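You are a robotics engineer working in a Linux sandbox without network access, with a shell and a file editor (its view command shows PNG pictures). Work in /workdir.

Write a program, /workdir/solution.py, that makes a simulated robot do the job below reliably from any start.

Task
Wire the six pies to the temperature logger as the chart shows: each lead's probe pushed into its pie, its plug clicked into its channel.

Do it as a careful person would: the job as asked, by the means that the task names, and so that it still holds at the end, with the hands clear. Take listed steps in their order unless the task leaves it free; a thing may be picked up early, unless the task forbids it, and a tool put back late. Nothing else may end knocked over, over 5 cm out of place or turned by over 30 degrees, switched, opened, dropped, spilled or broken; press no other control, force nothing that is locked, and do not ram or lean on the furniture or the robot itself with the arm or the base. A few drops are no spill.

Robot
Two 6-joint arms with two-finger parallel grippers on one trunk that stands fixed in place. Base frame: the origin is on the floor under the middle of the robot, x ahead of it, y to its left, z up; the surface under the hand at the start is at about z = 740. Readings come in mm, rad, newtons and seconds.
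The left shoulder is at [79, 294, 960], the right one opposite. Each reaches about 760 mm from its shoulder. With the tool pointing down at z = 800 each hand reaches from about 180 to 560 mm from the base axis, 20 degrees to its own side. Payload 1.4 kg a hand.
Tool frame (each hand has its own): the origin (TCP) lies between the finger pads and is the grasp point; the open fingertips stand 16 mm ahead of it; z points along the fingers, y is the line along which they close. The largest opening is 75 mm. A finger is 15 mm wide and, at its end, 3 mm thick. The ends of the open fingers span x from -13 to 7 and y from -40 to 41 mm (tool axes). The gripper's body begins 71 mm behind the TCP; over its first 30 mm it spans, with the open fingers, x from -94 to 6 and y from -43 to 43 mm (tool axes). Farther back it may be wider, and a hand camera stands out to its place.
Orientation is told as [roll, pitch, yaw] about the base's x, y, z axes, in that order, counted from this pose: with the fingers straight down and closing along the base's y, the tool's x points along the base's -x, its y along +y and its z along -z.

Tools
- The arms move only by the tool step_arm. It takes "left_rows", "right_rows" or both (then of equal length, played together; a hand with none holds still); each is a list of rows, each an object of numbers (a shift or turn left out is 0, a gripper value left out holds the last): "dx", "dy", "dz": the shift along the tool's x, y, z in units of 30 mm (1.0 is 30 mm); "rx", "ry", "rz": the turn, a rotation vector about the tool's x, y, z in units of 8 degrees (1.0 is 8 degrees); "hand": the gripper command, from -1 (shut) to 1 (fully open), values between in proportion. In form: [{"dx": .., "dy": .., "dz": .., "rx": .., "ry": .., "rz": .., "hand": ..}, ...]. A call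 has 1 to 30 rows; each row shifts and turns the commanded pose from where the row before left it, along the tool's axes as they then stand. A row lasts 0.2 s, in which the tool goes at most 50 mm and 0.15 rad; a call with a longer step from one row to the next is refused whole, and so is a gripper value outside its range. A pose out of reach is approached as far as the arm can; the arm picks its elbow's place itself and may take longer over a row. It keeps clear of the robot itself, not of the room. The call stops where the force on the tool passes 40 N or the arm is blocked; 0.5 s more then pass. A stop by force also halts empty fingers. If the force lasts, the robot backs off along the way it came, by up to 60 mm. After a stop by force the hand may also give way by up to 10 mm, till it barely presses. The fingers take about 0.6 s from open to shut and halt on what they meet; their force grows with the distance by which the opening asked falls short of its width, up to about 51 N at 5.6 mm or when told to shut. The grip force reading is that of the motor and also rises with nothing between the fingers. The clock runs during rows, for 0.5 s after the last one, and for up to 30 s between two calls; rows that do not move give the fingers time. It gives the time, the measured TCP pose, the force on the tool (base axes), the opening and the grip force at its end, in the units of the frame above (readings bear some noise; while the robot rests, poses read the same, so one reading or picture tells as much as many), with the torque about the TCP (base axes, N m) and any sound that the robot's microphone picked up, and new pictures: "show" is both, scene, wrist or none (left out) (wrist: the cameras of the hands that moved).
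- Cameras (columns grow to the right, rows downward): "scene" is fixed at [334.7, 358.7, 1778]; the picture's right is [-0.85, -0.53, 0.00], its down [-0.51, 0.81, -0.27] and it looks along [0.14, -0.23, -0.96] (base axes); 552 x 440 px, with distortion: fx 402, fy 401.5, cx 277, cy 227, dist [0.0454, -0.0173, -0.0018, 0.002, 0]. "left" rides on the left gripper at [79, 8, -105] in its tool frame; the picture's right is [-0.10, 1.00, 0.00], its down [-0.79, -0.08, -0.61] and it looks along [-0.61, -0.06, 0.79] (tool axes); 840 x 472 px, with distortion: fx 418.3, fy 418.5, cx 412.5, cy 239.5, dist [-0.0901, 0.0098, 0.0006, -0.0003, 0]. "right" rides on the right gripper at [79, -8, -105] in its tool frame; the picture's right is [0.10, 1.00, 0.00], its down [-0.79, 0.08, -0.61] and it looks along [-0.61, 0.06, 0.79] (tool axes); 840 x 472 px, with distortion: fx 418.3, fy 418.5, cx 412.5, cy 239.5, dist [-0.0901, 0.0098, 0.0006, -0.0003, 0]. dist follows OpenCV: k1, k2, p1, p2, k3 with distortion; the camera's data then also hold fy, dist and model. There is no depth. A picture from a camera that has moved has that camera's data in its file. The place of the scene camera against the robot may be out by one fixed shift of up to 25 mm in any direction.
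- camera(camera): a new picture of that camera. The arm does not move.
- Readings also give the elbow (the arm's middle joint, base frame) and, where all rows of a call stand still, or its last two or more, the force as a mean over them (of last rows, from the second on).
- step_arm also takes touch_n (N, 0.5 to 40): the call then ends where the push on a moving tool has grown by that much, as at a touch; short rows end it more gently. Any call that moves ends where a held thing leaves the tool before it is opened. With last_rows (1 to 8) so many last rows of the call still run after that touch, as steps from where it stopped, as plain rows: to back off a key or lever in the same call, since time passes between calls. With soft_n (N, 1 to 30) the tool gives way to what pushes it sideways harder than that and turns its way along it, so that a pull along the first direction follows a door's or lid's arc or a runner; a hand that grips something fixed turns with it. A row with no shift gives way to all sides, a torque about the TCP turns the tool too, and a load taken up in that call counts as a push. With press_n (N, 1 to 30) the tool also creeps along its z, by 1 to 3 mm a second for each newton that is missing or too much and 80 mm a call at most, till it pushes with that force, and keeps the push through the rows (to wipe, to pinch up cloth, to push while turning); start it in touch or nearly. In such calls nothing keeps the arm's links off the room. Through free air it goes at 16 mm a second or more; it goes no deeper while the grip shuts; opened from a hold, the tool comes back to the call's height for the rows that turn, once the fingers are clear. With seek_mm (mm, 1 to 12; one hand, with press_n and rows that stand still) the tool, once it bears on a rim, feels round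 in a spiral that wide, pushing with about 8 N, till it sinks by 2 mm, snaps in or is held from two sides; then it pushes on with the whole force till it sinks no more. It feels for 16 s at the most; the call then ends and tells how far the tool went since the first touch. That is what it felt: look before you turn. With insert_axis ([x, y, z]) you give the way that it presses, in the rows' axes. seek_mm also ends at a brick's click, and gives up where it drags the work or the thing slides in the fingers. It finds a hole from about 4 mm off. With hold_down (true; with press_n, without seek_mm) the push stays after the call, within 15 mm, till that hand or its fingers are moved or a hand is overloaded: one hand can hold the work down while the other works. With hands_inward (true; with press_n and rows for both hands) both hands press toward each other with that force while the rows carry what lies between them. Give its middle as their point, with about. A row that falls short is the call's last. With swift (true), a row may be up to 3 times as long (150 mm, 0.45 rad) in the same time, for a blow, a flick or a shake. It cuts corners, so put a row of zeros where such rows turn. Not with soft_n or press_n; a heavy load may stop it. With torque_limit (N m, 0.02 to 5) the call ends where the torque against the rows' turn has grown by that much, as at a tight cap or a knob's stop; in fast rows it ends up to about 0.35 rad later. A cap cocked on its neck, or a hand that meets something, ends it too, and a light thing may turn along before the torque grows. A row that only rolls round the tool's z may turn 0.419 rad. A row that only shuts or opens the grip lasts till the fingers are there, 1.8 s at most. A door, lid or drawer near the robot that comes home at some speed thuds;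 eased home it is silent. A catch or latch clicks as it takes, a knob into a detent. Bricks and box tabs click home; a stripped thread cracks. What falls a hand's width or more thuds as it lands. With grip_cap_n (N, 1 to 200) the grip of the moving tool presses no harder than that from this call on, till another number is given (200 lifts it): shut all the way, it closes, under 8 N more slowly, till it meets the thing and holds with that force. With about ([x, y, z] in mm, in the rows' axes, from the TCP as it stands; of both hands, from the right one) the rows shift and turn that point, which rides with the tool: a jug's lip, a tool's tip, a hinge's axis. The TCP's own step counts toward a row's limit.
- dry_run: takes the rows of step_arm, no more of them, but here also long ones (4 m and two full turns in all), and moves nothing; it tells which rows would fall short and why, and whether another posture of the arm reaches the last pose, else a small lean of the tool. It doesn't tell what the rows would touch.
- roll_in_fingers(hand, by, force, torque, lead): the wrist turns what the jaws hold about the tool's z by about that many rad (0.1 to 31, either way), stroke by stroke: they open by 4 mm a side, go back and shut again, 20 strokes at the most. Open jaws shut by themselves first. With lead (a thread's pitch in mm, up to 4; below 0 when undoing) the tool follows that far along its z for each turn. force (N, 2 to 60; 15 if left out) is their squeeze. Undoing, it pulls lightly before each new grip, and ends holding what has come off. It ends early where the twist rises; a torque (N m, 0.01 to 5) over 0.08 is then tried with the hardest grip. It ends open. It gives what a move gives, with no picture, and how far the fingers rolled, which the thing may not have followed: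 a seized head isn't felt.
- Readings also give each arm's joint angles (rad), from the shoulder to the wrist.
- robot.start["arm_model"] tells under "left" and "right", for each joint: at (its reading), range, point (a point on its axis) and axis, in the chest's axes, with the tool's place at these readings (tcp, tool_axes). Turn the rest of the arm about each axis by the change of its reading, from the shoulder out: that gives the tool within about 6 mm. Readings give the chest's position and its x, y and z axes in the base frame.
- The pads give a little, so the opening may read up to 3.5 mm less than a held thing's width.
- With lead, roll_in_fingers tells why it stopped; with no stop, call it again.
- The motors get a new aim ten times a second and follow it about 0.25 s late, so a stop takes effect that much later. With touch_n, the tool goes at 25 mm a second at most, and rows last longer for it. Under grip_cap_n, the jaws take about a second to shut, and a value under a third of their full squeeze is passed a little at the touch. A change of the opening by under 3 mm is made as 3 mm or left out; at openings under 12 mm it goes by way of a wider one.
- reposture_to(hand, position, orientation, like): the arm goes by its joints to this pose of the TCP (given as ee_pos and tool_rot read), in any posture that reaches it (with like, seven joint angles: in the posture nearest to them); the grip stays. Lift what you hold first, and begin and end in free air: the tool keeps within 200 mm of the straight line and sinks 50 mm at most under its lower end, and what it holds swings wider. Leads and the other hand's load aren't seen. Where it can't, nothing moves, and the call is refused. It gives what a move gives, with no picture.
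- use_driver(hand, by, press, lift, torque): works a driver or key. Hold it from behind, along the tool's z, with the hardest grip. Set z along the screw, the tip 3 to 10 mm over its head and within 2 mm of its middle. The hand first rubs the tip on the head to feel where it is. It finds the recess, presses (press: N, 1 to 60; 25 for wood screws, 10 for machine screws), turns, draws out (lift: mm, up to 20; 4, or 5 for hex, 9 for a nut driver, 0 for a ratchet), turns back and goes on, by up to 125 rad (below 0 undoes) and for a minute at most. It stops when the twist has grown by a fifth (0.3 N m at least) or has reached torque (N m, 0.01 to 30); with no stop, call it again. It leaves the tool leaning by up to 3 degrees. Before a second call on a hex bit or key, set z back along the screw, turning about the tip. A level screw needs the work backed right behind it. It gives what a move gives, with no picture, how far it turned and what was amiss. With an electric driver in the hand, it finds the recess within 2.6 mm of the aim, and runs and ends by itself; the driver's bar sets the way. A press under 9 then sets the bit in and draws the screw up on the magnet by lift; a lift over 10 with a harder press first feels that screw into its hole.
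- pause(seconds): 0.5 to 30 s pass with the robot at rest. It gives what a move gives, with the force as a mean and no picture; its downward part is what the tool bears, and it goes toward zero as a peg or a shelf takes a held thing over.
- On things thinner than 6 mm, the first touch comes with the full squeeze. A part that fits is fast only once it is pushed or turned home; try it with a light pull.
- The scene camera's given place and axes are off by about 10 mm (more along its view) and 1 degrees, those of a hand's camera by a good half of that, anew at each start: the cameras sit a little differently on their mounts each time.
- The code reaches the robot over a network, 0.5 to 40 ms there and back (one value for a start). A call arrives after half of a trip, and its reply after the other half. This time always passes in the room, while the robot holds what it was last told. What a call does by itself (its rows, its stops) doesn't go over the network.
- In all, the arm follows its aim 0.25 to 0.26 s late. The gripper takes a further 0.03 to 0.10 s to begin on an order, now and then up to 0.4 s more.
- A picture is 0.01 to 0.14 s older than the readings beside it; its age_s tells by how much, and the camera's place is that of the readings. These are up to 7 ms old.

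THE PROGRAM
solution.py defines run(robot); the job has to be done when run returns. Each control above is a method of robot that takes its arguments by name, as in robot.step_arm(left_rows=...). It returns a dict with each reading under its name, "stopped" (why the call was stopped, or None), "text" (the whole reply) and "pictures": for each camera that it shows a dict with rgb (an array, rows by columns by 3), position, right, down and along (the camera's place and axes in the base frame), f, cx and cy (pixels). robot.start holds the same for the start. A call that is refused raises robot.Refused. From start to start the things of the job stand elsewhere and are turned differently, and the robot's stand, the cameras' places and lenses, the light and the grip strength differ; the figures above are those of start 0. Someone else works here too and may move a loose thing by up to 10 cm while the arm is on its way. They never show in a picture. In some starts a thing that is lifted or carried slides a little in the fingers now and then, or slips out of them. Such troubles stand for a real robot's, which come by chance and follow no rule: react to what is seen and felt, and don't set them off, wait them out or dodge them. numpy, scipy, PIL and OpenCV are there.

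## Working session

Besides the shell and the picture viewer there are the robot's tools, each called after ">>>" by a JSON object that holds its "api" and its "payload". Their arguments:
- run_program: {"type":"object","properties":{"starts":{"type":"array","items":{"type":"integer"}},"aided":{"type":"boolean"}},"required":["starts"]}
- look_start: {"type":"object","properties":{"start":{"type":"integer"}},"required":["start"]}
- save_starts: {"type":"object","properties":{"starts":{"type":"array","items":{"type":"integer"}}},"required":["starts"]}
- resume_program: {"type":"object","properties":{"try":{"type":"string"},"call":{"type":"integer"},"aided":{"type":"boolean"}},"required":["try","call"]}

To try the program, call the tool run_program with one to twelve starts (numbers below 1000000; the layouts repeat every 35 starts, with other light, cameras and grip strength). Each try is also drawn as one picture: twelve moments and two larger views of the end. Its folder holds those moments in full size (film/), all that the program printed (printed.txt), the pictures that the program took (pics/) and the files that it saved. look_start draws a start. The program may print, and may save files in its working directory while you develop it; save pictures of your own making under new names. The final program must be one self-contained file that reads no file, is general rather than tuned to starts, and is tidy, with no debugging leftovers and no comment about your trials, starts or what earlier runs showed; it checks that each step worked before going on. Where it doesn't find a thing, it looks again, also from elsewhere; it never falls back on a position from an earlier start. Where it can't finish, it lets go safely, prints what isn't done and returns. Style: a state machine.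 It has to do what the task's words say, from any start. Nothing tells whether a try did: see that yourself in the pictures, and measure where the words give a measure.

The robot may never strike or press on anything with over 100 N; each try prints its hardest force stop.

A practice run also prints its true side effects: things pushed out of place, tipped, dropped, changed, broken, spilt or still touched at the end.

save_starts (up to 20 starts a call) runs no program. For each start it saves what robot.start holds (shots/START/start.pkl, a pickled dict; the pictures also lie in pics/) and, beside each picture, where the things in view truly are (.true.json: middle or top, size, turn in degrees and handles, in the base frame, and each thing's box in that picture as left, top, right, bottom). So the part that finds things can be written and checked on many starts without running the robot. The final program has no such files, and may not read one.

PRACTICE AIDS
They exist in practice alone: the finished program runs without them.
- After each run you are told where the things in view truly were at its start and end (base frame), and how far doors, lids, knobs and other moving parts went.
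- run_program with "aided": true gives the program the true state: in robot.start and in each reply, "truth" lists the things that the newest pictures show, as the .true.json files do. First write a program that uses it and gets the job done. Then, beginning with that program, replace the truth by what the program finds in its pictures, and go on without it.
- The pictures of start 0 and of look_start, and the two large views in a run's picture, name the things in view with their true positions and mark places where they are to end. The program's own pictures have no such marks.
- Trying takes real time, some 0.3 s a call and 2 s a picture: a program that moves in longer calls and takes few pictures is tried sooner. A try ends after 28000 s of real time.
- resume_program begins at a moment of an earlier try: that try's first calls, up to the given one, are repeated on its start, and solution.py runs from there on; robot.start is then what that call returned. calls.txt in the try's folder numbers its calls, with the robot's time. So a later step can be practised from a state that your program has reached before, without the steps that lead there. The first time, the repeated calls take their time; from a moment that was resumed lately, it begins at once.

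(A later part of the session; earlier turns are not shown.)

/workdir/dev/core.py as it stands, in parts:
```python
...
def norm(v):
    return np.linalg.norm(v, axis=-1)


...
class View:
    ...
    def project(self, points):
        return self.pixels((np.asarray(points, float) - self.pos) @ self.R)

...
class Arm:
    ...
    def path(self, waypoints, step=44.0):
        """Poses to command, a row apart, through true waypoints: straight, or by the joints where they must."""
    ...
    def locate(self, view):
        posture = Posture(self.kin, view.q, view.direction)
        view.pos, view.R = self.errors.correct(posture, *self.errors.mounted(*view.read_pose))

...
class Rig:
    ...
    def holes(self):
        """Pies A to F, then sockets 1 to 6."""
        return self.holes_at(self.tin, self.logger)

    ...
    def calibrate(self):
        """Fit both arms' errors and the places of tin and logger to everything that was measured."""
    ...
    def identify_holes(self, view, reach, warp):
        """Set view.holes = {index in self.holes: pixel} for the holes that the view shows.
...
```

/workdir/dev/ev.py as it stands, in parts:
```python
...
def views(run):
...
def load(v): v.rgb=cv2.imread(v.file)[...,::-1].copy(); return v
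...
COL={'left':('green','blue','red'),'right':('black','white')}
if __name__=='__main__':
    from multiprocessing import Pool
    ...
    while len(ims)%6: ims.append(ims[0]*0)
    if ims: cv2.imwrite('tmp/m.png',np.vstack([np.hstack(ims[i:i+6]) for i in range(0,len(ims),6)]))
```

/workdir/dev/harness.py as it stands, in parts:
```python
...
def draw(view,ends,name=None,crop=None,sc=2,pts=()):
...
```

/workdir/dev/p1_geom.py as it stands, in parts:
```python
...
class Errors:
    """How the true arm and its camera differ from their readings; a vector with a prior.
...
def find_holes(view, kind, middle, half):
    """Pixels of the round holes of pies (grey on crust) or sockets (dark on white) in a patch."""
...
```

```bash
cd /workdir; sed -n 1,128p dev/p4_survey.py
```

```text
# ---------------------------------------------------------------- survey

def home_pose(arm):
    return np.array([270.0, arm.side * 350, 950]), leaning(0, 0)


def go_home(rig, *arms):
    rig.drive({arm: arm.path([home_pose(arm)]) for arm in arms or rig.arms})
    for arm in arms or rig.arms:
        if not arm.in_step:
            arm.get_in_step()


def nearest_in_reach(arm, p, R, toward):
    """The first pose with some room to the joints' limits on the way from (p, R) to another pose."""
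    share = np.linspace(0, 1, 11)[:, None]
    ps, Rs = p + share * (toward[0] - p), R @ rot(share * rotvec(R.T @ toward[1]))
    good = arm.room(ps, Rs) > .04
    k = np.argmax(good) if good.any() else -1
    return ps[k], Rs[k]


def viewpoint(arm, target, distance, yaw, tilt, ahead=0.0):
    """A pose near the one whose camera sees target from this far, some degrees above its fingertips."""
    R = leaning(yaw, tilt)
    camera = arm.mount[0]
    sight = about_y(ahead) @ unit(FINGERTIP * [1, 0, 1] - camera)
    p = target - R @ (camera + distance * sight)
    radial = heading(target - arm.base)
    easy = arm.base * [1, 1, 0] + about_z(radial) @ [340, 0, min(p[2], 930)]
    return nearest_in_reach(arm, p, R, (easy, leaning(radial, max(tilt, 15))))


def measure_hands(rig):
    """Find where each camera sits by its fingertips, seen against the table at several openings."""
    for shift, opening in ((0, 75), (25, 45), (50, 75), (-25, 45), (75, 60), (-50, 75), (100, 45)):
        arms = [arm for arm in rig.arms if len(arm.fingertips) < 6]
        if not arms:
            return
        poses = {arm: (home_pose(arm)[0] + [abs(shift) + 30, arm.side * shift, -30], leaning(0, 0)) for arm in arms}
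        rig.drive({arm: arm.path([pose]) for arm, pose in poses.items()}, opening)
        for arm in arms:
            arm.measure_fingertips(arm.look())
    if min(len(arm.fingertips) for arm in rig.arms) < 3:
        raise Trouble("the fingertips are not seen")


def holes_from_here(arm, kind, middle, half, adjust=lambda view: None):
    """Places of the holes seen with the fingers open and shut, which hide different parts of the picture."""
    z = PIE_Z if kind == "pie" else SOCKET_Z
    found = []
    for opening in (0, FULL_OPENING) if arm.width < 30 else (FULL_OPENING, 0):
        if abs(arm.width - opening) > 5:
            arm.stay(opening=opening)
        view = arm.look()
        adjust(view)
        pixels = find_holes(view, kind, middle, half)
        for point in view.on_plane(pixels, z) if len(pixels) else []:
            if all(norm(point - other) > 4 for other in found):
                found.append(point)
        yield np.reshape(found, (-1, 3))


def pattern_pose(model, found, middle, reach, tolerance):
    """(x, y, yaw) of a pattern of six holes if all of them are among those found."""
    pairs = match_pattern(model + np.r_[middle[:2], 0], found, reach, .45, tolerance)
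    if len(pairs) < 6:
        return None
    points = found[[pairs[k] for k in range(6)]]
    centre = points.mean(0)
    factor = np.vdot(model @ [1, 1j, 0], (points - centre) @ [1, 1j, 0]) / np.sum(model ** 2)
    return np.r_[centre[:2], np.degrees(np.angle(factor))] if abs(abs(factor) - 1) < .17 else None


def find_tin(rig):
    for x, y in ((340, 30), (270, 30), (410, 30), (340, 120), (340, -60), (420, 120), (260, -60)):
        arm = rig.left if y > 0 else rig.right
        if abs(rig.other(arm).pose[0][1]) < 280:
            go_home(rig, rig.other(arm))
        arm.move(viewpoint(arm, np.array([x, y, PIE_Z]), 320, 0, 0, ahead=3))
        for found in holes_from_here(arm, "pie", (350, 30), (220, 300)):
            rig.tin = pattern_pose(PIE_GRID, found, (350, 30), 300, 10)
            if rig.tin is not None:
                return arm
    raise Trouble("the tin is not found")


def find_logger(rig, arm):
    rig.logger = rig.tin + [150, 0, 0]
    guess = np.r_[rig.logger[:2], PIE_Z]

    def adjust(view):
        pixels = find_holes(view, "pie", rig.tin, (130, 160))
        if len(pixels) >= 4:
            pairs = match_pattern(rig.holes[:6], view.on_plane(pixels, PIE_Z), 38, .15, 7)
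            if len(pairs) >= 4:
                rig.fit_view(view, rig.holes[list(pairs)], pixels[list(pairs.values())])

    for dy, yaw, distance, ahead in ((0, -10, 290, -5), (30, -25, 270, 0), (-30, 0, 260, 4), (0, -35, 240, 6)):
        arm.move(viewpoint(arm, guess + [0, dy, 0], distance, arm.side * yaw, 0, ahead))
        for found in holes_from_here(arm, "socket", guess, (100, 200), adjust):
            pose = pattern_pose(SOCKET_ROW, found, guess, 130, 3.5)
            if pose is not None:
                rig.logger = pose
                return
    raise Trouble("the logger is not found")


def calibrate_arm(rig, arm):
    """Look at tin and logger from postures like those of the work."""
    tin, logger = np.r_[rig.tin[:2], PIE_Z], np.r_[rig.logger[:2], SOCKET_Z]
    between = (2 * tin + logger) / 3
    radial = heading(between - arm.base)
    s = arm.side
    looks = [(between, 300, -s * 10, 0, 3), (between, 270, radial, 10, 5), (tin, 270, -s * 5, -12, 6),
             (tin, 260, radial - s * 40, 5, 8), (between + [0, s * 130, 0], 290, s * 10, 0, 0),
             (between, 270, -s * 85, 15, 8), (between, 280, radial - s * 25, 45, 16), (tin, 230, radial, 35, 10),
             (logger, 220, radial + s * 10, 35, 5), (between, 290, s * 15, 30, 12)]
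    for look in looks:
        arm.move(viewpoint(arm, *look), opening=0)
        view = arm.look()
        if len(rig.identify_holes(view, *((60, .18) if len(arm.sightings) < 2 else (25, .1)))) >= 4:
            arm.sightings.append(view)
            rig.calibrate()
    if len(arm.sightings) < 5:
        raise Trouble("the %s camera does not see enough of the holes" % arm.name)
```

```bash
cd /workdir; cat dev/p2_arm.py
```

```text
# ---------------------------------------------------------------- the arms

STIFFNESS = np.array([80.0, 80, 80, 12, 10, 10])                 # of the joints, N m/rad
STICKING = np.radians([.22, .33, .18, .25, .2, .25])              # how far each joint trails its aim
# The controller keeps these spheres round the left hand (centre in its tool frame, radius) out of these boxes.
HAND_SPHERES = np.array([[76, 14, -132, 46], [-30, 20, -65, 75], [-30, -20, -65, 75], [-12, 49, -187, 28],
                         [-12, -49, -187, 28], [4, 38, -4, 34], [4, -38, -4, 34]], float)
FRAME_BOXES = np.array([[[-500, -420, 0], [142, 420, 845]], [[-500, 266, 0], [89, 334, 983]]], float)


class Trouble(Exception):
    """A step did not work."""


def room_from_frame(p, R, side):
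    """How far a hand stays from the robot's own frame, with 200 mm counted like a radian of a joint's room."""
    mirror = [1, side, 1]
    centres = (p[..., None, :] + (HAND_SPHERES[:, :3] * mirror) @ inverse(R)) * mirror
    gaps = np.minimum(*(box_distance(centres, *box) for box in FRAME_BOXES)) - HAND_SPHERES[:, 3]
    return (gaps.min(-1) - 4) / 200


class Arm:
    """One arm. Poses (p, R) are true ones; read and commanded poses are in the motors' terms."""

    def __init__(self, rig, name):
        start = rig.robot.start
        self.rig, self.name = rig, name
        self.side = 1 if name == "left" else -1
        self.kin = Kinematics(start["arm_model"][name], np.array(start["chest position"]))
        self.base = self.kin.points[0]
        self.errors = Errors(Errors.MEAN.copy())
        self.direction = np.zeros(6)
        self.turning_point = None
        self.sag = np.zeros(6)
        self.read(start)
        self.commanded, self.in_step = self.read_pose, True     # in_step: whether the commanded pose is known exactly
        camera = View(start["pictures"][name])
        p, R = self.read_pose
        self.mount = (camera.pos - p) @ R, R.T @ camera.R
        self.wood = wood_colour(camera.rgb)
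        self.fingertips = []          # (point in the tool frame, pixel)
        self.sightings = []           # views in which holes were measured

    def read(self, reply):
        name = self.name
        self.q = np.array(reply[name + "_joint angles"])[self.kin.used]
        R = Rotation.from_euler("xyz", reply[name + "_tool_rot"]).as_matrix() @ FINGERS_DOWN
        self.read_pose = np.array(reply[name + "_ee_pos"], float), R
        self.force = np.array(reply[name + "_force"], float)
        self.torque = np.array(reply[name + "_ft_torque"], float)
        self.width, self.squeeze = reply[name + "_width"], reply[name + "_gripper_force"]
        if self.turning_point is None:
            self.turning_point = self.q
        travel = self.q - self.turning_point
        self.direction = np.clip(self.direction + np.where(np.abs(travel) > .004, travel / .006, 0), -1, 1)
        self.turning_point = np.where(np.abs(travel) > .004, self.q, self.turning_point)

    @property
    def pose(self):
        return self.errors.correct(Posture(self.kin, self.q, self.direction), *self.read_pose)

    @property
    def camera_mount(self):
        """The camera's true place and axes in the tool frame."""
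        return self.errors.mounted(*self.mount)

    def reading_for(self, p, R):
        """Pose to command, joint angles and room to the limits for true poses."""
        aim_p, aim_R, q = np.asarray(p, float), R, self.q
        for _ in range(3):
            q, _ = self.kin.solve(aim_p, aim_R, q)
            direction = np.clip(self.direction + (q - self.q) / .006, -1, 1)
            true_p, true_R = self.errors.correct(Posture(self.kin, q, direction), aim_p, aim_R)
            aim_p, aim_R = aim_p + p - true_p, R @ inverse(true_R) @ aim_R
        q, room = self.kin.solve(aim_p, aim_R, q)
        return aim_p, aim_R, q, np.minimum(room, room_from_frame(aim_p, aim_R, self.side))

    def room(self, p, R):
        return self.reading_for(p, R)[3]

    def accepts(self, poses):
        """Whether the controller would take the tool through some poses to command."""
        commanded = self.commanded
        rows = self.rows(poses)
        self.commanded = commanded
        return "fall short" not in self.rig.robot.dry_run(**{self.name + "_rows": rows})["text"]

    def reaches(self, *poses):
        return self.accepts([self.reading_for(*pose)[:2] for pose in poses])

    def path(self, waypoints, step=44.0):
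        """Poses to command, a row apart, through true waypoints: straight, or by the joints where they must."""
        poses, (p0, R0), q0 = [], self.commanded, self.q
        for p, R in waypoints:
            p1, R1, q1, room = self.reading_for(p, R)
            if room < 0:
                raise Trouble("a pose is out of the %s arm's reach" % self.name)
            swing = rotvec(R0.T @ R1)
            n = max(1, int(np.ceil(max(norm(p1 - p0) / step, norm(swing) / min(.13, step / 150)))))
            share = np.arange(1, n + 1)[:, None] / n
            ps, Rs = p0 + share * (p1 - p0), R0 @ rot(share * swing)
            if n > 2 and self.kin.solve(ps, Rs, q0 + share * (q1 - q0))[1].min() < .005:
                share = np.arange(1, 2 * n + 1)[:, None] / (2 * n)
                ps, Rs = self.kin.forward(q0 + share * (q1 - q0))[:2]
                ps[-1], Rs[-1] = p1, R1
            poses += zip(ps, Rs)
            p0, R0, q0 = p1, R1, q1
        return poses

    def in_short_steps(self, poses):
        """The poses to command, with more between them where a row would be too long."""
        steps = []
        for (p0, R0), (p1, R1) in zip([self.commanded] + poses, poses):
            swing = rotvec(R0.T @ R1)
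            n = int(max(norm(p1 - p0) / 46, norm(swing) / .14)) + 1
            steps += [(p0 + k / n * (p1 - p0), R0 @ rot(k / n * swing)) for k in range(1, n + 1)]
        return steps

    def rows(self, poses, opening=None):
        """Rows of step_arm that lead through poses to command."""
        rows = []
        for p, R in poses:
            p0, R0 = self.commanded
            values = np.r_[(p - p0) @ R0 / 30, np.degrees(rotvec(R0.T @ R)) / 8]
            rows.append(dict(zip(("dx", "dy", "dz", "rx", "ry", "rz"), map(float, values))))
            if opening is not None:
                rows[-1]["hand"] = 2 * opening / FULL_OPENING - 1
            self.commanded = p, R
        return rows

    def move(self, *waypoints, step=44.0, opening=None, **options):
        return self.rig.drive({self: self.path(waypoints, step)}, opening, **options)

    def get_in_step(self):
        """Command the present aim outright, so that the rows start from a known one again."""
        p, R = self.commanded
        angles = Rotation.from_matrix(R @ FINGERS_DOWN).as_euler("xyz")
        like = np.insert(self.q, 2, 0)
        self.read(self.rig.robot.reposture_to(hand=self.name, position=p.tolist(), orientation=angles.tolist(), like=like.tolist()))
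        self.in_step = True
        H.log("in step", self.name, self.read_pose[0] - p)  # dev

    def joints_for(self, pose):
        return self.kin.solve(*pose, self.q)[0]

    def learn_sag(self, way, trust):
        """Note how far the joints hang from their aims, having last moved the given way (-1 to 1)."""
        trailing = self.joints_for(self.commanded) - self.joints_for(self.read_pose)
        self.sag = self.sag + trust * (trailing - STICKING * way - self.sag)

    def reading_near(self, p, R):
        """The pose that will be read at a true pose nearby."""
        now_p, now_R = self.pose
        return self.read_pose[0] + p - now_p, R @ now_R.T @ self.read_pose[1]

    def nudge(self, p, R, free=True, step=10.0):
        """A short move to a true pose that allows for the joints' sag and friction."""
        q, goal = self.joints_for(self.read_pose), self.joints_for(self.reading_near(p, R))
        way = np.sign(goal - q) * (np.abs(goal - q) > .0005)
        distance = norm(p - self.pose[0])
        if distance > 60:
            raise Trouble("the %s arm has not followed its commands" % self.name)
        shares = np.r_[np.linspace(0, 1, 2 + int(distance / step))[1:], 1]
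        aims = q + shares[:, None] * (goal - q) + self.sag + STICKING * way
        reply = self.rig.drive({self: list(zip(*self.kin.forward(aims)[:2]))}, contact=True)
        if free and not reply["stopped"]:
            self.learn_sag(way, .5 * np.abs(way))
        H.log("nudge", self.name, f"asked {distance:.1f} left", p - self.pose[0], "F", self.force)  # dev
        return reply

    def settle(self, p, R, tolerance=.6, rounds=3):
        """Bring the tool close to a true pose nearby."""
        for _ in range(rounds):
            if norm(self.pose[0] - p) > tolerance:
                self.nudge(p, R)

    def pushing(self, q, force, point, wrist=1.0):
        """The pose to command for a push at a point of the tool, at joint angles q; the wrist does this share of its part."""
        p, R, points, axes = self.kin.forward(q)
        torques = turn(np.cross(axes, ((p + turn(R, point))[..., None, :] - points) / 1000), force)
        return self.kin.forward(q + self.sag + torques / STIFFNESS * np.repeat([1, wrist], 3))[:2]

    def press(self, read_pose, forces, point=np.zeros(3)):
        """Command the tool to stay at a read pose, or pass through several, and push with one force after the other.

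        Such a command lies far beyond the tool, and must not be one that the controller would cut short."""
        q = self.joints_for(read_pose)
        if q.ndim > 1:
            q = q + STICKING * np.tanh(np.diff(q, axis=0, prepend=[self.joints_for(self.read_pose)]) / .0005)
        for wrist, share in ((1, 1), (.85, 1), (.7, 1), (.5, 1), (.25, 1), (.5, .8), (.5, .6), (.5, .4)):
            poses = list(zip(*self.pushing(q, share * np.asarray(forces), point, wrist)))
            if not np.any(forces) or self.accepts(poses):
                if wrist < 1: H.log("wrist", wrist, share)  # dev
                return self.rig.drive({self: poses}, contact=True)
        raise Trouble("the %s arm has no room to push" % self.name)

    def relax(self):
        """Stop pushing on whatever the tool touches."""
        self.press(self.read_pose, np.zeros((2, 3)))
        if norm(self.force) > 10:
            self.get_in_step()

    def stay(self, rows=1, opening=None, **options):
        return self.rig.drive({self: [self.commanded] * rows}, opening, contact=True, **options)

    def view(self, picture):
        view = View(picture)
        view.arm, view.q, view.direction = self, self.q, self.direction
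        view.width, view.read_pose = self.width, (view.pos, view.R)
        view.wood, view.mount = self.wood, self.camera_mount
        self.locate(view)
        return view

    def locate(self, view):
        posture = Posture(self.kin, view.q, view.direction)
        view.pos, view.R = self.errors.correct(posture, *self.errors.mounted(*view.read_pose))

    def look(self):
        reply = self.rig.robot.camera(camera=self.name)
        view = self.view(reply["pictures"][self.name])
        H.seen(view)  # dev
        return view

    def measure_fingertips(self, view):
        p, R = self.camera_mount
        for sign in (-1, 1):
            point = (FINGERTIP + [0, view.width / 2, 0]) * [1, sign, 1]
            pixel = find_fingertip(view.rgb, view.pixels((point - p) @ R))
            if pixel is not None:
                self.fingertips.append((point, pixel))


class Rig:
    """Both arms, and the tin and the logger by which they are calibrated."""

    def __init__(self, robot):
        self.robot = robot
        self.arms = self.left, self.right = Arm(self, "left"), Arm(self, "right")
        self.lens = View(robot.start["pictures"]["left"])
        self.tin = self.logger = None        # x, y, yaw
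        self.tops = None
        self.standing = set()                # the holes in which ends stand
        self.snapped = False                 # whether a snap has been heard since this was cleared

    def other(self, arm):
        return self.right if arm is self.left else self.left

    def drive(self, paths, opening=None, contact=False, resume=True, **options):
        """Play paths of one or both arms; the last call's reply.

        Unless contact is meant, a stop is Trouble, and a call that ends early for another reason is resumed once."""
        before = {arm: arm.commanded for arm in paths}
        paths = {arm: arm.in_short_steps(path) for arm, path in paths.items()}
        count = min(max(map(len, paths.values())), 30)
        rows = {arm.name + "_rows": arm.rows((path + path[-1:] * count)[:count], opening) for arm, path in paths.items()}
        reply = self.robot.step_arm(**rows, **options)
        for arm in self.arms:
            arm.read(reply)
        self.snapped |= "snap" in reply["text"]
        rest, fell_short = {}, False
        for arm, path in paths.items():
            (p, R), played = arm.read_pose, [before[arm]] + path[:count]
            gaps = [max(norm(p - aim_p), 220 * norm(rotvec(R.T @ aim_R))) for aim_p, aim_R in played]
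            rest[arm] = path[count:]
            if reply["stopped"] or not contact and gaps[-1] > 20:
                H.log("RESYNC", arm.name, reply["stopped"], p - played[-1][0], [l for l in reply["text"].split("\n") if "[" not in l and "width" not in l and "force:" not in l])  # dev
                arm.commanded, arm.in_step, arm.sag = arm.read_pose, False, arm.sag * bool(reply["stopped"])
                rest[arm], fell_short = path[np.argmin(gaps):] * resume, True
            elif not contact:
                way = np.tanh((arm.joints_for(played[-1]) - arm.joints_for(played[-2])) / STICKING)
                arm.learn_sag(way, float(np.abs(way).max() > .5))
        if reply["stopped"] and not contact:
            raise Trouble(reply["stopped"])
        rest = {arm: path for arm, path in rest.items() if path and not reply["stopped"]}
        return self.drive(rest, opening, contact, resume and not fell_short, **options) if rest else reply

    @property
    def holes(self):
        """Pies A to F, then sockets 1 to 6."""
        return self.holes_at(self.tin, self.logger)

    @staticmethod
    def holes_at(tin, logger):
        return np.vstack([placed(PIE_GRID, tin, PIE_Z), placed(SOCKET_ROW, logger, SOCKET_Z)])

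    def boxes(self):
        """Pose, lowest and highest corner of the tin, its pies, the logger and the chart behind it."""
        return [(self.tin, [-96, -128, TABLE_Z], [81, 128, 777]), (self.tin, [-74, -115, 777], [74, 115, 795]),
                (self.logger, [-30, -123, TABLE_Z], [60, 123, SOCKET_Z]), (self.logger, [85, -165, TABLE_Z], [150, 165, 950])]

    def clearance(self, points):
        """Distance of points from the boxes and the standing ends; below 0 inside them."""
        distances = []
        for hole in self.holes[list(self.standing)]:
            offset = points - hole
            offset[..., 2] = np.maximum(offset[..., 2] - 42, 0)
            distances.append(norm(offset) - BODY_RADIUS)
        for pose, low, high in self.boxes():
            distances.append(box_distance((points - [pose[0], pose[1], 0]) @ about_z(pose[2]), low, high))
        return np.min(distances, 0)

    def calibrate(self):
        """Fit both arms' errors and the places of tin and logger to everything that was measured."""
        size = len(Errors.MEAN)
        data = []
        for arm in self.arms:
            views = arm.sightings
            seen = [(i, k, uv) for i, view in enumerate(views) for k, uv in view.holes.items()]
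            stack = lambda get: np.array([get(view) for view in views])
            posture = Posture(arm.kin, stack(lambda v: v.q), stack(lambda v: v.direction)) if views else None
            data.append((posture, stack(lambda v: v.read_pose[0]), stack(lambda v: v.read_pose[1]),
                         [np.array(c) for c in zip(*seen)], [np.array(c) for c in zip(*arm.fingertips)]))
        places = np.r_[self.tin, self.logger]

        def misfit(x, which):
            posture, p, R, seen, tips = data[which]
            scaled = x[6 + which * size:][:size]
            errors, parts = Errors(Errors.MEAN + scaled * Errors.SPREAD), [np.zeros((0, 2))]
            if seen:
                p, R = errors.correct(posture, *errors.mounted(p, R))
                index, hole, uv = seen
                points = self.holes_at(x[:3], x[3:6])[hole]
                parts.append((self.lens.pixels(turn(inverse(R[index]), points - p[index])) - uv) / .7)
            if tips:
                p, R = errors.mounted(*self.arms[which].mount)
                parts.append((self.lens.pixels((tips[0] - p) @ R) - tips[1]) / .5)
            r = np.vstack(parts).ravel()
            return np.r_[r / (1 + r * r / 16) ** .25, scaled]

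        x = np.concatenate([places] + [(arm.errors.values - Errors.MEAN) / Errors.SPREAD for arm in self.arms])
        for _ in range(6):
            normal, gradient = np.diag(np.r_[np.full(6, 1e-3), np.zeros(2 * size)]), np.zeros(len(x))
            for which in (0, 1):
                free = np.r_[:6, 6 + which * size:6 + (which + 1) * size]
                r = misfit(x, which)
                J = np.array([misfit(x + 1e-3 * (np.arange(len(x)) == k), which) - r for k in free]) / 1e-3
                normal[np.ix_(free, free)] += J @ J.T
                gradient[free] += J @ r
            step = np.linalg.solve(normal, gradient)
            x = x - step
            if np.abs(step).max() < .05:
                break
        self.tin, self.logger = x[:3], x[3:6]
        for which, arm in enumerate(self.arms):
            arm.errors = Errors(Errors.MEAN + x[6 + which * size:][:size] * Errors.SPREAD)
            for view in arm.sightings:
                arm.locate(view)

    def fit_view(self, view, points, pixels, spread=(30, 6)):
        """Correct a view's pose by known points; the largest misfit in pixels."""
        p, R = view.pos, view.R

        def misfit(x):
            view.pos, view.R = p + x[:3], rot(np.radians(x[3:])) @ R
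            return np.r_[(view.project(points) - pixels).ravel() / .3, x / np.repeat(spread, 3)]

        misfit(least_squares(misfit, np.zeros(6)).x)
        return norm(view.project(points) - pixels).max()

    def row_is_known(self):
        return any(max(view.holes) > 5 for arm in self.arms for view in arm.sightings)

    def identify_holes(self, view, reach, warp):
        """Set view.holes = {index in self.holes: pixel} for the holes that the view shows.

        A part of the row of sockets counts only where it cannot be mistaken for another part."""
        holes, view.holes = self.holes, {}
        for first, kind, half in ((0, "pie", (85, 115)), (6, "socket", (45, 110))):
            pattern, pairs = holes[first:first + 6], {}
            pixels = find_holes(view, kind, pattern.mean(0), np.add(half, max(reach, 25)))
            if len(pixels) >= 3:
                pairs = match_pattern(pattern, view.on_plane(pixels, pattern[0, 2]), reach, warp, 3 + 30 * warp)
            if len(pairs) >= (3 if kind == "pie" or reach < SOCKET_PITCH / 2 else 6):
                view.holes.update({first + k: pixels[j] for k, j in pairs.items()})
                self.fit_view(view, holes[list(view.holes)], np.array(list(view.holes.values())))
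                reach = 14
            reach = reach if self.row_is_known() else 60
        return view.holes
```

```bash
cd /workdir; cat > tmp/a.py <<'E'
import sys; sys.path.insert(0,'dev')
from ev import *
ims=[]
for run,k in(('032_start119',0),('032_start137',1),('032_start138',0),('032_start119',3)):
    vs=views(run); firsts=[v for a,v in zip(vs,vs[1:]) if v.tag.endswith('swing') and not a.tag.endswith('swing')]
    v=load(firsts[k]); im=H.draw(v,[],None,None,1); cv2.putText(im,f'{run} {v.n} {v.tag}',(4,18),0,.6,(0,255,255),1); ims.append(im)
cv2.imwrite('tmp/m.png',cv2.resize(np.vstack([np.hstack(ims[:2]),np.hstack(ims[2:])]),None,fx=.85,fy=.85,interpolation=cv2.INTER_AREA))
E
python3 tmp/a.py; sed -n 84,90p runs/032_start119/trace.txt | cut -c1-250; sed -n '/^class Errors/,/^class View/p' dev/p1_geom.py
```

```text
84 73.7 step_arm {'right_rows': 6} [403.9, -245.5, 841.0] F[0.9, -0.6, -1.7] w10.5 g51.9
85 73.7 camera {'camera': 'right'}
86 78.0 step_arm {'right_rows': 18, 'left_rows': 18} [278.9, -199.2, 1017.9] F[-0.4, 6.1, 0.5] w0.0 g37.1 [375.8, -264.4, 930.9] F[0.2, -0.2, -1.1] w10.5 g52.4
87 79.8 step_arm {'left_rows': 6} [347.0, -296.5, 983.2] F[-1.8, 5.6, -0.1] w0.0 g37.5
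88 79.8 camera {'camera': 'left'}
89 81.4 step_arm {'left_rows': 5} [347.1, -287.2, 946.5] F[-0.8, -0.1, 0.8] w0.0 g37.8
90 82.2 step_arm {'right_rows': 1, 'grip_cap_n': 3} [375.7, -264.4, 932.4] F[1.2, 0.7, 0.3] w11.2 g6.1
class Errors:
    """How the true arm and its camera differ from their readings; a vector with a prior.

    It holds the camera's mount, a shift of the arm's base, each joint's angle error as a sum
    of the terms of Posture, and the skew of each joint's axis. Angles are in degrees."""

    MEAN = np.concatenate([np.zeros(9), np.zeros(24), [0, 0, .3, .3, 0, 0], [0, .05, 0, .1, .05, .05],
                           [-.11, -.04, 0, -.03, -.08, -.02], np.zeros(12)])
    SPREAD = np.concatenate([[7, 7, 9, .9, .9, .9, 1.5, 1.5, 1.5], [2] * 6, [.9] * 6, [.3] * 12,
                             [.01, .2, .3, .6, .5, .3], [.01, .1, .1, .2, .25, .4], [.04] * 6, [.4] * 12])

    def __init__(self, values):
        self.values = values

    def correct(self, posture, p, R):
        """True pose of something on the hand that is read at (p, R)."""
        x = self.values
        angle = np.sum(posture.terms * x[9:51].reshape(7, 6), -2)
        skew = np.sum(posture.across * x[51:].reshape(2, 6, 1), -3)
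        turns = rot(np.radians(posture.axes * angle[..., None] + skew))
        for k in range(5, -1, -1):
            pivot = posture.points[..., k, :]
            p, R = pivot + turn(turns[..., k, :, :], p - pivot), turns[..., k, :, :] @ R
        return p + x[6:9], R

    def mounted(self, p, R):
        """Pose of the camera that is said to be at (p, R), as it really sits on its mount."""
        return p + R @ self.values[:3], R @ rot(np.radians(self.values[3:6]))


# ---------------------------------------------------------------- pictures

class View:
```

View /workdir/tmp/m.png

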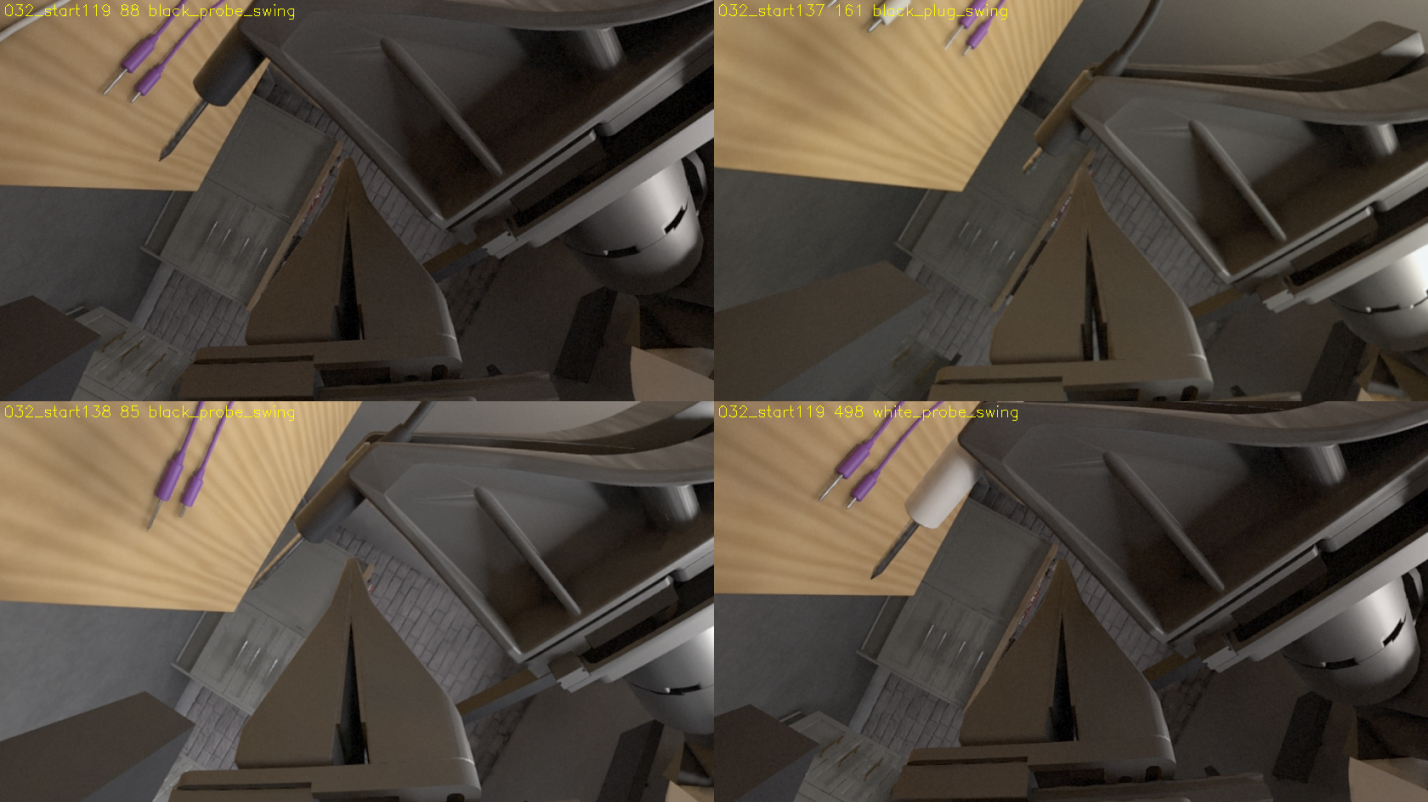

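```bash
cd /workdir; cat > dev/t51.py <<'E'
import sys; sys.path.insert(0,'dev')
from ev import *
for d in sorted(glob.glob('runs/03[12]_start*')):
    f=min(glob.glob(d+'/ck/*'),key=lambda f:int(f.split('/')[-1].split('_')[0]))
    job=pickle.load(open(f,'rb'))
    out=[]
    for a in job.rig.arms:
        z=(a.errors.values-Errors.MEAN)/Errors.SPREAD
        out.append(f'{a.name} chi {z@z:.0f} max {np.abs(z).argmax()}:{z[np.abs(z).argmax()]:.1f} mount {a.errors.values[:6]}')
    print(d[5:],f.split('/')[-1][:3],job.rig.tin,*out)
E
python3 dev/t51.py; sed -n '/^class Posture/,/^class Errors/p' dev/p1_geom.py
```

```text
031_start100 64_ [377.9 -81.4   4.3] left chi 12 max 57:2.1 mount [-2.2  2.8  3.5 -0.3 -0.1  0.3] right chi 21 max 43:2.4 mount [-5.   1.9  9.7  0.3 -0.3 -0.1]
031_start84 68_ [379.4 -72.6  -2. ] left chi 12 max 57:2.1 mount [-1.3 -4.5 -0.4  0.2 -0.  -0.1] right chi 23 max 57:-1.8 mount [-0.9 -2.   1.3  0.8  0.   0.4]
031_start87 67_ [298.9  35.5   0.1] left chi 17 max 57:1.9 mount [-2.8 -5.9 -6.6 -0.2  0.2  0.1] right chi 22 max 45:2.1 mount [ 1.8 -2.9 12.2  0.5  0.1  0. ]
031_start88 67_ [316.2 -62.5  -4.1] left chi 23 max 57:1.9 mount [  2.3   1.1 -10.3  -0.8   0.2   0.3] right chi 24 max 57:-2.3 mount [ 0.9 -2.4 -5.5 -0.1  0.6 -0.2]
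031_start89 61_ [330.6   9.   -1.1] left chi 13 max 57:2.2 mount [ 0.7 -4.7  1.9 -0.2 -0.5 -0.4] right chi 18 max 57:-1.9 mount [-1.4  0.6 -6.1  0.   0.3  0.2]
031_start90 60_ [314.3  17.5  -3.1] left chi 12 max 57:2.1 mount [ 1.4 -0.6  5.8  0.  -0.7 -0.5] right chi 19 max 57:-3.0 mount [-4.3  0.2  8.9  0.   0.3 -0.1]
031_start92 64_ [277.2 -76.1  -0.3] left chi 18 max 49:2.0 mount [ -1.7   4.8 -10.9  -0.3  -0.7   0.6] right chi 13 max 57:-2.4 mount [-2.2 -1.3  4.3 -0.  -0.3  0.1]
031_start93 67_ [322.8  67.6  -0.5] left chi 12 max 57:2.3 mount [ 0.6  2.  -6.6  0.2 -0.2 -0.1] right chi 15 max 57:-1.9 mount [-5.5 -5.4 -2.8  0.7  0.1 -0.5]
031_start94 60_ [338.6 -65.7   0.8] left chi 40 max 57:3.3 mount [-2.8 -4.3 -0.1  0.3 -0.1 -0.7] right chi 28 max 57:-3.1 mount [-3.5 -0.7  9.8  0.3 -0.1 -0.6]
031_start95 66_ [282.8 -21.5  -2.2] left chi 29 max 57:3.7 mount [-4.8 -2.8  0.8  0.2 -0.   0.4] right chi 21 max 57:-2.5 mount [  1.2  -0.3 -13.6   0.2  -0.3  -0.1]
031_start98 68_ [312.6  88.    1.8] left chi 30 max 45:2.6 mount [ 0.6 -1.6 -3.2  1.3 -0.3 -0.2] right chi 25 max 49:2.4 mount [ 4.4 10.3  2.1  0.3 -0.2 -0.4]
031_start99 63_ [294.   21.6  -0.5] left chi 15 max 57:1.8 mount [ 6.5 -2.6  3.3 -0.2  0.3  0.1] right chi 32 max 57:-2.8 mount [ 0.4 -2.9 -0.2  0.2  0.5 -0.6]
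032_start111 69_ [452.1 101.4   2.1] left chi 22 max 12:-1.8 mount [-1.   7.1 -7.3 -0.3 -1.   0.9] right chi 9 max 12:-1.1 mount [ 1.6  0.2  7.4 -0.1 -0.1 -0.5]
032_start119 66_ [377.9 -75.   -1.4] left chi 176 max 46:8.9 mount [-2.9  1.4  1.2 -0.2  1.1  0.4] right chi 21 max 14:-1.9 mount [-3.5 -6.8  0.5  0.1  0.3  0.2]
032_start124 63_ [329.1   8.7  -1.2] left chi 16 max 57:2.5 mount [-2.3  0.3 14.2  0.6 -0.2 -0.4] right chi 20 max 57:-2.3 mount [ 1.2 -0.4  0.2  0.3 -0.2  0.2]
032_start125 58_ [314.2  18.7  -2.8] left chi 9 max 57:2.1 mount [ 0.2 -1.6  3.2 -0.1 -0.4 -0.4] right chi 17 max 57:-2.6 mount [-2.1 -5.2  3.6 -0.5  0.1  0.8]
032_start127 64_ [276.9 -75.8  -0.1] left chi 21 max 49:2.8 mount [ 3.  -0.9  8.5  0.1  0.   0.2] right chi 16 max 57:-2.4 mount [ 6.  -4.7 -4.   0.2  0.1  0.4]
032_start128 67_ [323.   66.4  -0.3] left chi 11 max 57:2.4 mount [ 2.1  4.2 -0.2  0.3 -0.   0.1] right chi 15 max 57:-1.4 mount [-4.8  3.9 12.5  0.5 -0.5 -0.2]
032_start130 68_ [284.2 -20.5  -2.4] left chi 29 max 57:3.9 mount [ 2.2  1.5 -0.8 -0.1 -0.7 -0.1] right chi 11 max 57:-1.4 mount [-7.1  0.2  8.2  0.5 -0.3  0.7]
032_start133 63_ [315.3  89.    1.2] left chi 11 max 12:1.7 mount [ 1.5 -5.   5.9 -0.4  0.5 -0.1] right chi 29 max 57:-2.7 mount [-1.7  1.3  1.4 -0.   0.2  0.1]
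032_start134 63_ [295.   19.2  -1. ] left chi 25 max 49:2.9 mount [ 5.6 -3.1 -1.   1.   0.3  0.5] right chi 31 max 57:-2.8 mount [-2.3  4.6 -3.5  0.   0.3 -0.3]
032_start136 65_ [380.4  -8.9   3.2] left chi 20 max 12:1.8 mount [ 3.2 -3.8  6.7  0.1 -0.3  0.1] right chi 25 max 2:-1.9 mount [  0.8  -0.4 -17.1   0.6  -0.9  -0.3]
032_start137 64_ [376.5  36.1   5.5] left chi 27 max 49:2.4 mount [-8.2 -0.5  3.6  0.7  0.2 -1. ] right chi 25 max 14:2.4 mount [ 3.1 -2.6  2.5  0.1  0.7  0.8]
032_start138 66_ [388.3   1.8  -0.2] left chi 20 max 57:2.3 mount [ 1.  -0.2 10.8 -0.5 -1.1  0.5] right chi 14 max 43:1.4 mount [ 0.4  1.   7.1  0.4  0.4 -0.6]
class Posture:
    """What the error model needs to know of joint angles q, last moved in the given directions."""

    MIDDLE = np.array([.5, .5, 1.3, 1.1, 1.57, 0])

    def __init__(self, kin, q, direction):
        p, R, self.points, self.axes = kin.forward(q)
        P, A = self.points, self.axes
        masses = [(1.0, (P[..., 1, :] + P[..., 2, :]) / 2), (.9, (P[..., 2, :] + P[..., 3, :]) / 2),
                  (.4, P[..., 4, :]), (.4, P[..., 5, :]), (.7, p + R @ [-40, 0, -90])]
        torque = np.zeros(np.shape(q))
        for link, (mass, centre) in enumerate(masses):
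            moment = np.cross(centre[..., None, :] - P, -9.81e-3 * mass * UP)
            torque += np.sum(moment * A, -1) * (np.arange(6) <= link + 1)
        d = q - self.MIDDLE
        self.terms = np.stack([np.ones_like(d), d, np.sin(2 * d), np.cos(2 * d), torque,
                               np.tanh(torque / .1), direction + 0 * d], -2)
        along = np.stack([np.broadcast_to([1.0, 0, 0], p.shape), A[..., 0, :], unit(P[..., 2, :] - P[..., 1, :]),
                          A[..., 4, :], A[..., 3, :], A[..., 4, :]], -2)
        self.across = np.stack([along, np.cross(A, along)], -3)


class Errors:
```

```bash
cd /workdir; cat > dev/t52.py <<'E'
import sys; sys.path.insert(0,'dev')
from ev import *
def replay(run,verbose=True):
    d='runs/'+run
    f=min(glob.glob(d+'/ck/*'),key=lambda f:int(f.split('/')[-1].split('_')[0]))
    rig=pickle.load(open(f,'rb')).rig
    vs=[v for v in views(run) if v.tag=='survey'][-20:]
    for a in rig.arms: a.errors=Errors(Errors.MEAN.copy()); a.sightings=[]
    rig.tin,rig.logger=vs[0].tin,vs[0].logger
    ims=[]
    for v in vs:
        arm=getattr(rig,v.arm); v.arm=arm; load(v); arm.locate(v); p0=v.pos.copy(); pred=v.project(rig.holes)
        h=rig.identify_holes(v,*((60,.18) if len(arm.sightings)<2 else (25,.1)))
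        if len(h)>=4: arm.sightings.append(v); rig.calibrate()
        z=(arm.errors.values-Errors.MEAN)/Errors.SPREAD
        res=[norm(w.project(rig.holes[list(w.holes)])-np.array(list(w.holes.values()))).max() for w in arm.sightings]
        if verbose: print(v.n,arm.name,list(h),f'pred {max([norm(pred[k]-uv) for k,uv in h.items()]+[0]):.0f} chi {z@z:.0f}',np.array(res),v.direction)
    return rig,vs
if __name__=='__main__': replay(sys.argv[1])
E
python3 dev/t52.py 032_start119; grep -n "RESYNC\|in step" runs/032_start119/log.txt | head -3; sed -n 40,66p runs/032_start119/trace.txt | grep step_arm | cut -c1-150
```

```text
26 left [np.int64(0), np.int64(1), np.int64(2), np.int64(4), np.int64(5)] pred 21 chi 2 [15.5] [ 1. -1.  1. -1.  1.  1.]
28 left [np.int64(0), np.int64(1), np.int64(2), np.int64(4), np.int64(5)] pred 6 chi 46 [1.1 0.6] [-1.  1.  1. -1. -1. -1.]
30 left [np.int64(0), np.int64(3), np.int64(4), np.int64(5)] pred 21 chi 78 [1.5 0.9 1.1] [ 1.  1. -1.  1. -1.  1.]
32 left [np.int64(1), np.int64(2), np.int64(4)] pred 6 chi 78 [1.5 0.9 1.1] [ 1.  1.  1. -1. -1. -1.]
34 left [np.int64(0), np.int64(1), np.int64(2), np.int64(3), np.int64(4), np.int64(5)] pred 30 chi 99 [ 2.3  0.7  1.1 12.7] [-1. -1.  1. -1.  1.  1.]
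36 left [np.int64(1), np.int64(2), np.int64(4), np.int64(5)] pred 16 chi 147 [3.2 1.2 1.2 1.7 1.3] [ 1.  1. -1. -1. -1. -1.]
38 left [] pred 0 chi 147 [3.2 1.2 1.2 1.7 1.3] [-1. -1.  1. -1. -1.  1.]
40 left [] pred 0 chi 147 [3.2 1.2 1.2 1.7 1.3] [ 1.   1.   0.2 -1.   1.   1. ]
42 left [] pred 0 chi 147 [3.2 1.2 1.2 1.7 1.3] [-1.  1. -1.  1. -1. -1.]
44 left [np.int64(0), np.int64(1), np.int64(2), np.int64(3), np.int64(4), np.int64(5)] pred 21 chi 173 [2.4 1.7 1.5 1.9 0.8 1. ] [ 1.  1. -1.  1.  1.  1.]
47 right [np.int64(0), np.int64(1), np.int64(2), np.int64(3), np.int64(4), np.int64(5)] pred 12 chi 7 [0.4] [ 1.   1.  -1.   1.  -0.5  1. ]
49 right [np.int64(0), np.int64(1), np.int64(2), np.int64(3), np.int64(4)] pred 2 chi 8 [0.1 0.3] [ 1. -1.  1. -1.  1. -1.]
51 right [np.int64(0), np.int64(1), np.int64(2), np.int64(3), np.int64(4), np.int64(5)] pred 4 chi 9 [0.4 0.3 0.3] [ 0.2  1.  -1.   1.  -1.   1. ]
53 right [np.int64(0), np.int64(1), np.int64(2), np.int64(3), np.int64(4), np.int64(6), np.int64(7), np.int64(8), np.int64(9), np.int64(10), np.int64(11)] pred 19 chi 9 [ 0.4  0.1  0.4 11.7] [ 1. -1.  1. -1. -1. -1.]
55 right [np.int64(0), np.int64(1), np.int64(2), np.int64(3), np.int64(4), np.int64(5), np.int64(6), np.int64(7), np.int64(8), np.int64(9), np.int64(10), np.int64(11)] pred 7 chi 10 [0.3 0.1 0.4 0.5 0.3] [-1. -1.  1.  1.  1.  1.]
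57 right [np.int64(1), np.int64(3), np.int64(4), np.int64(5), np.int64(6), np.int64(7), np.int64(8), np.int64(9), np.int64(10)] pred 4 chi 13 [0.3 0.3 0.4 0.3 0.3 0.5] [ 1.  1. -1. -1. -1. -1.]
59 right [np.int64(0), np.int64(1), np.int64(3), np.int64(4), np.int64(6), np.int64(7), np.int64(8), np.int64(9), np.int64(10), np.int64(11)] pred 4 chi 13 [0.3 0.4 0.4 0.3 0.3 0.4 0.4] [-1. -1.  1. -1. -1.  1.]
61 right [np.int64(0), np.int64(1), np.int64(2), np.int64(3), np.int64(4), np.int64(7), np.int64(8), np.int64(9), np.int64(10), np.int64(11)] pred 7 chi 23 [0.5 0.3 0.5 0.3 0.4 0.4 0.5 0.5] [ 1.  1.  1. -1.  1.  1.]
63 right [np.int64(6), np.int64(7), np.int64(8), np.int64(9), np.int64(10), np.int64(11)] pred 3 chi 20 [0.6 0.5 0.6 0.4 0.5 0.4 0.6 0.6 0.9] [-1.  1. -1. -1.  1.  1.]
65 right [np.int64(0), np.int64(1), np.int64(2), np.int64(5), np.int64(6), np.int64(7), np.int64(8), np.int64(9), np.int64(10), np.int64(11)] pred 3 chi 21 [0.6 0.4 0.7 0.4 0.5 0.4 0.6 0.6 0.9 0.4] [ 1. -1. -1.  1.  1.  1.]
41 32.3 step_arm {'left_rows': 3} [468.0, -29.8, 880.4] F[-4.6, 4.7, -0.6] w0.0 g37.6
43 34.5 step_arm {'left_rows': 8} [309.5, -89.8, 933.9] F[-3.5, 8.3, -3.0] w0.0 g37.3
45 37.5 step_arm {'left_rows': 11} [284.7, 357.3, 943.4] F[-2.3, -1.9, -1.7] w0.0 g37.8
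46 39.6 step_arm {'right_rows': 8} [365.8, -95.0, 954.3] F[-5.9, -3.9, -2.3] w0.0 g39.7
48 41.0 step_arm {'right_rows': 3} [381.8, -104.0, 919.3] F[1.6, -0.1, 0.5] w0.0 g40.0
50 42.5 step_arm {'right_rows': 4} [374.2, -83.5, 931.5] F[-5.5, -2.8, -2.6] w0.0 g39.9
52 45.0 step_arm {'right_rows': 9} [381.4, -106.9, 921.9] F[2.8, 1.3, 0.2] w0.0 g40.5
54 48.0 step_arm {'right_rows': 11} [362.8, -194.7, 933.7] F[2.2, 1.5, 0.5] w0.0 g39.5
56 51.5 step_arm {'right_rows': 13} [433.7, -131.6, 926.1] F[-6.5, -2.2, -1.3] w0.0 g40.1
58 53.4 step_arm {'right_rows': 6} [378.5, -168.9, 916.0] F[4.3, 1.4, 1.1] w0.0 g40.2
60 54.9 step_arm {'right_rows': 4} [337.9, -112.3, 883.9] F[-0.4, 0.7, -1.4] w0.0 g40.4
62 56.3 step_arm {'right_rows': 3} [449.5, -81.8, 866.2] F[-1.6, -1.0, 2.0] w0.0 g40.0
64 58.0 step_arm {'right_rows': 5} [337.3, -51.9, 934.6] F[-1.6, -4.5, -1.9] w0.0 g40.2
66 60.3 step_arm {'right_rows': 8} [279.2, -352.8, 952.5] F[-3.8, 1.5, -2.3] w0.0 g40.1
```

```bash
cd /workdir; cat > tmp/a.py <<'E'
import sys; sys.path.insert(0,'dev')
from t52 import *
rig,vs=replay('032_start119',False); ims=[]
for v in [vs[0],vs[1],vs[4],vs[7]]:
    im=H.draw(v,[],None,None,1); cv2.putText(im,f'{v.n}',(4,18),0,.6,(0,255,255),1); ims.append(im)
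    for k,uv in v.holes.items(): cv2.circle(im,tuple(np.int32(uv).tolist()),9,(0,255,0),1); cv2.putText(im,str(k),tuple(np.int32(uv+8).tolist()),0,.5,(0,0,255),1)
    for kind,pose in(('pie',rig.tin),('socket',rig.logger)):
        for uv in find_holes(v,kind,pose,(150,180)): cv2.circle(im,tuple(np.int32(uv).tolist()),6,(255,0,255),1)
cv2.imwrite('tmp/m.png',cv2.resize(np.vstack([np.hstack(ims[:2]),np.hstack(ims[2:])]),None,fx=.85,fy=.85,interpolation=cv2.INTER_AREA))
E
python3 tmp/a.py; sed -n '/^def find_holes/,$p' dev/p1_geom.py; grep -n "^def \|^class " dev/p1_geom.py | tr '\n' ' '
```

```text
def find_holes(view, kind, middle, half):
    """Pixels of the round holes of pies (grey on crust) or sockets (dark on white) in a patch."""
    step = .7
    z = PIE_Z if kind == "pie" else SOCKET_Z
    grid = plane_grid(middle[0] - half[0], middle[0] + half[0], middle[1] - half[1], middle[1] + half[1], z, step)
    image, seen = view.sample(grid)
    red, green, blue = cv2.split(cv2.GaussianBlur(image.astype(np.float32) + 3, (0, 0), .6 / step))
    warmth = (red - blue) / (red + blue)
    if kind == "pie":
        level, fits, kernel = red - blue, seen & (warmth > .2), ring_kernel(4.8 / step, 8 / step)
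    else:
        level, fits, kernel = green, seen & (warmth < .22) & (green > 45), ring_kernel(5.3 / step, 6.3 / step)
    around = cv2.erode(level * fits, kernel)
    score = (around - level) / np.maximum(cv2.dilate(level, kernel), 5) * (around > 8)
    n = int(4.5 / step)
    offsets = np.stack(np.mgrid[-n:n + 1, -n:n + 1], -1)
    holes = []
    for i, j in np.argwhere((score == cv2.dilate(score, np.ones((11, 11)))) & (score > .2)):
        if n <= i < score.shape[0] - n and n <= j < score.shape[1] - n:
            depth = (around[i, j] - level[i - n:i + n + 1, j - n:j + n + 1]) / (around[i, j] - level[i, j])
            weight = np.clip(depth - .25, 0, .5) * (norm(offsets) <= n)
            if 2 * step * np.sqrt(np.sum(weight > .25) / np.pi) > 2.9:
                holes.append(grid[i, j] + np.r_[step * np.tensordot(weight, offsets) / weight.sum(), 0])
    return view.project(np.reshape(holes, (-1, 3)))


def match_pattern(model, found, reach, warp, tolerance):
    """Pairs {model index: found index} under the best shift (up to reach) and turn or scale (up to warp)."""
    model, found = model[:, 0] + 1j * model[:, 1], found[:, 0] + 1j * found[:, 1]
    best, pairs = 0, {}
    for i, j in itertools.combinations(range(len(model)), 2):
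        factor = (found[:, None] - found[None]) / (model[i] - model[j])
        for a, b in np.argwhere(np.abs(factor - 1) < warp):
            moved = (model - model[i]) * factor[a, b] + found[a]
            shift = abs(moved.mean() - model.mean())
            gaps = np.abs(moved[:, None] - found[None])
            near = gaps.min(1) < tolerance
            score = near.sum() - gaps.min(1)[near].sum() / tolerance / 3 - .4 * shift / reach
            if shift < reach and score > best:
                best, pairs = score, {k: gaps[k].argmin() for k in np.flatnonzero(near)}
    return pairs


def find_fingertip(rgb, guess):
    """Pixel of the tip of a dark finger that points up the picture near guess, or None."""
    x0, y0 = int(guess[0]) - 50, int(guess[1]) - 55
    patch = cv2.GaussianBlur(rgb[y0:y0 + 135, x0:x0 + 100, 0].astype(np.float32), (0, 0), .7)
    patch = cv2.resize(patch, None, fx=4, fy=4, interpolation=cv2.INTER_CUBIC)
    dark, light = np.percentile(patch[-120:], 12), np.median(patch[:240])
    mask = cv2.morphologyEx((patch < .55 * dark + .45 * light).astype(np.uint8), cv2.MORPH_OPEN, np.ones((7, 7)))
    count, labels, stats, _ = cv2.connectedComponentsWithStats(mask)
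    rooted = [i for i in range(1, count) if stats[i, 1] + stats[i, 3] == mask.shape[0]]
    if not rooted or light < 1.8 * dark:
        return None
    mask = labels == max(rooted, key=lambda i: stats[i, 4])
    width = mask.sum(1) / 4
    top = np.argmax(width >= 3)
    if top < 8 or top + 100 >= len(width) or not (8 < width[top + 40] < 21 and 14 < width[top + 100] < 40):
        return None
    column = np.nonzero(mask[top + 8:top + 20])[1].mean()
    return np.array([x0, y0]) + (np.array([column, top]) + .5) / 4 - .5
25:def unit(v): 30:def norm(v): 34:def rot(w): 40:def rotvec(R): 44:def turn(R, v): 48:def inverse(R): 52:def orthonormal(columns): 57:def about_z(degrees): 61:def about_y(degrees): 65:def leaning(yaw, tilt): 70:def heading(v): 74:def angle_between(a, b): 78:def placed(points, pose, z): 83:def plane_grid(x0, x1, y0, y1, z, step): 90:class Kinematics: 135:class Posture: 157:class Errors: 189:class View: 232:def silhouette(view, parts): 241:def box_corners(low, high): 245:def box_distance(points, low, high): 251:def ring_kernel(inner, outer): 257:def find_holes(view, kind, middle, half): 283:def match_pattern(model, found, reach, warp, tolerance): 300:def find_fingertip(rgb, guess): 
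```

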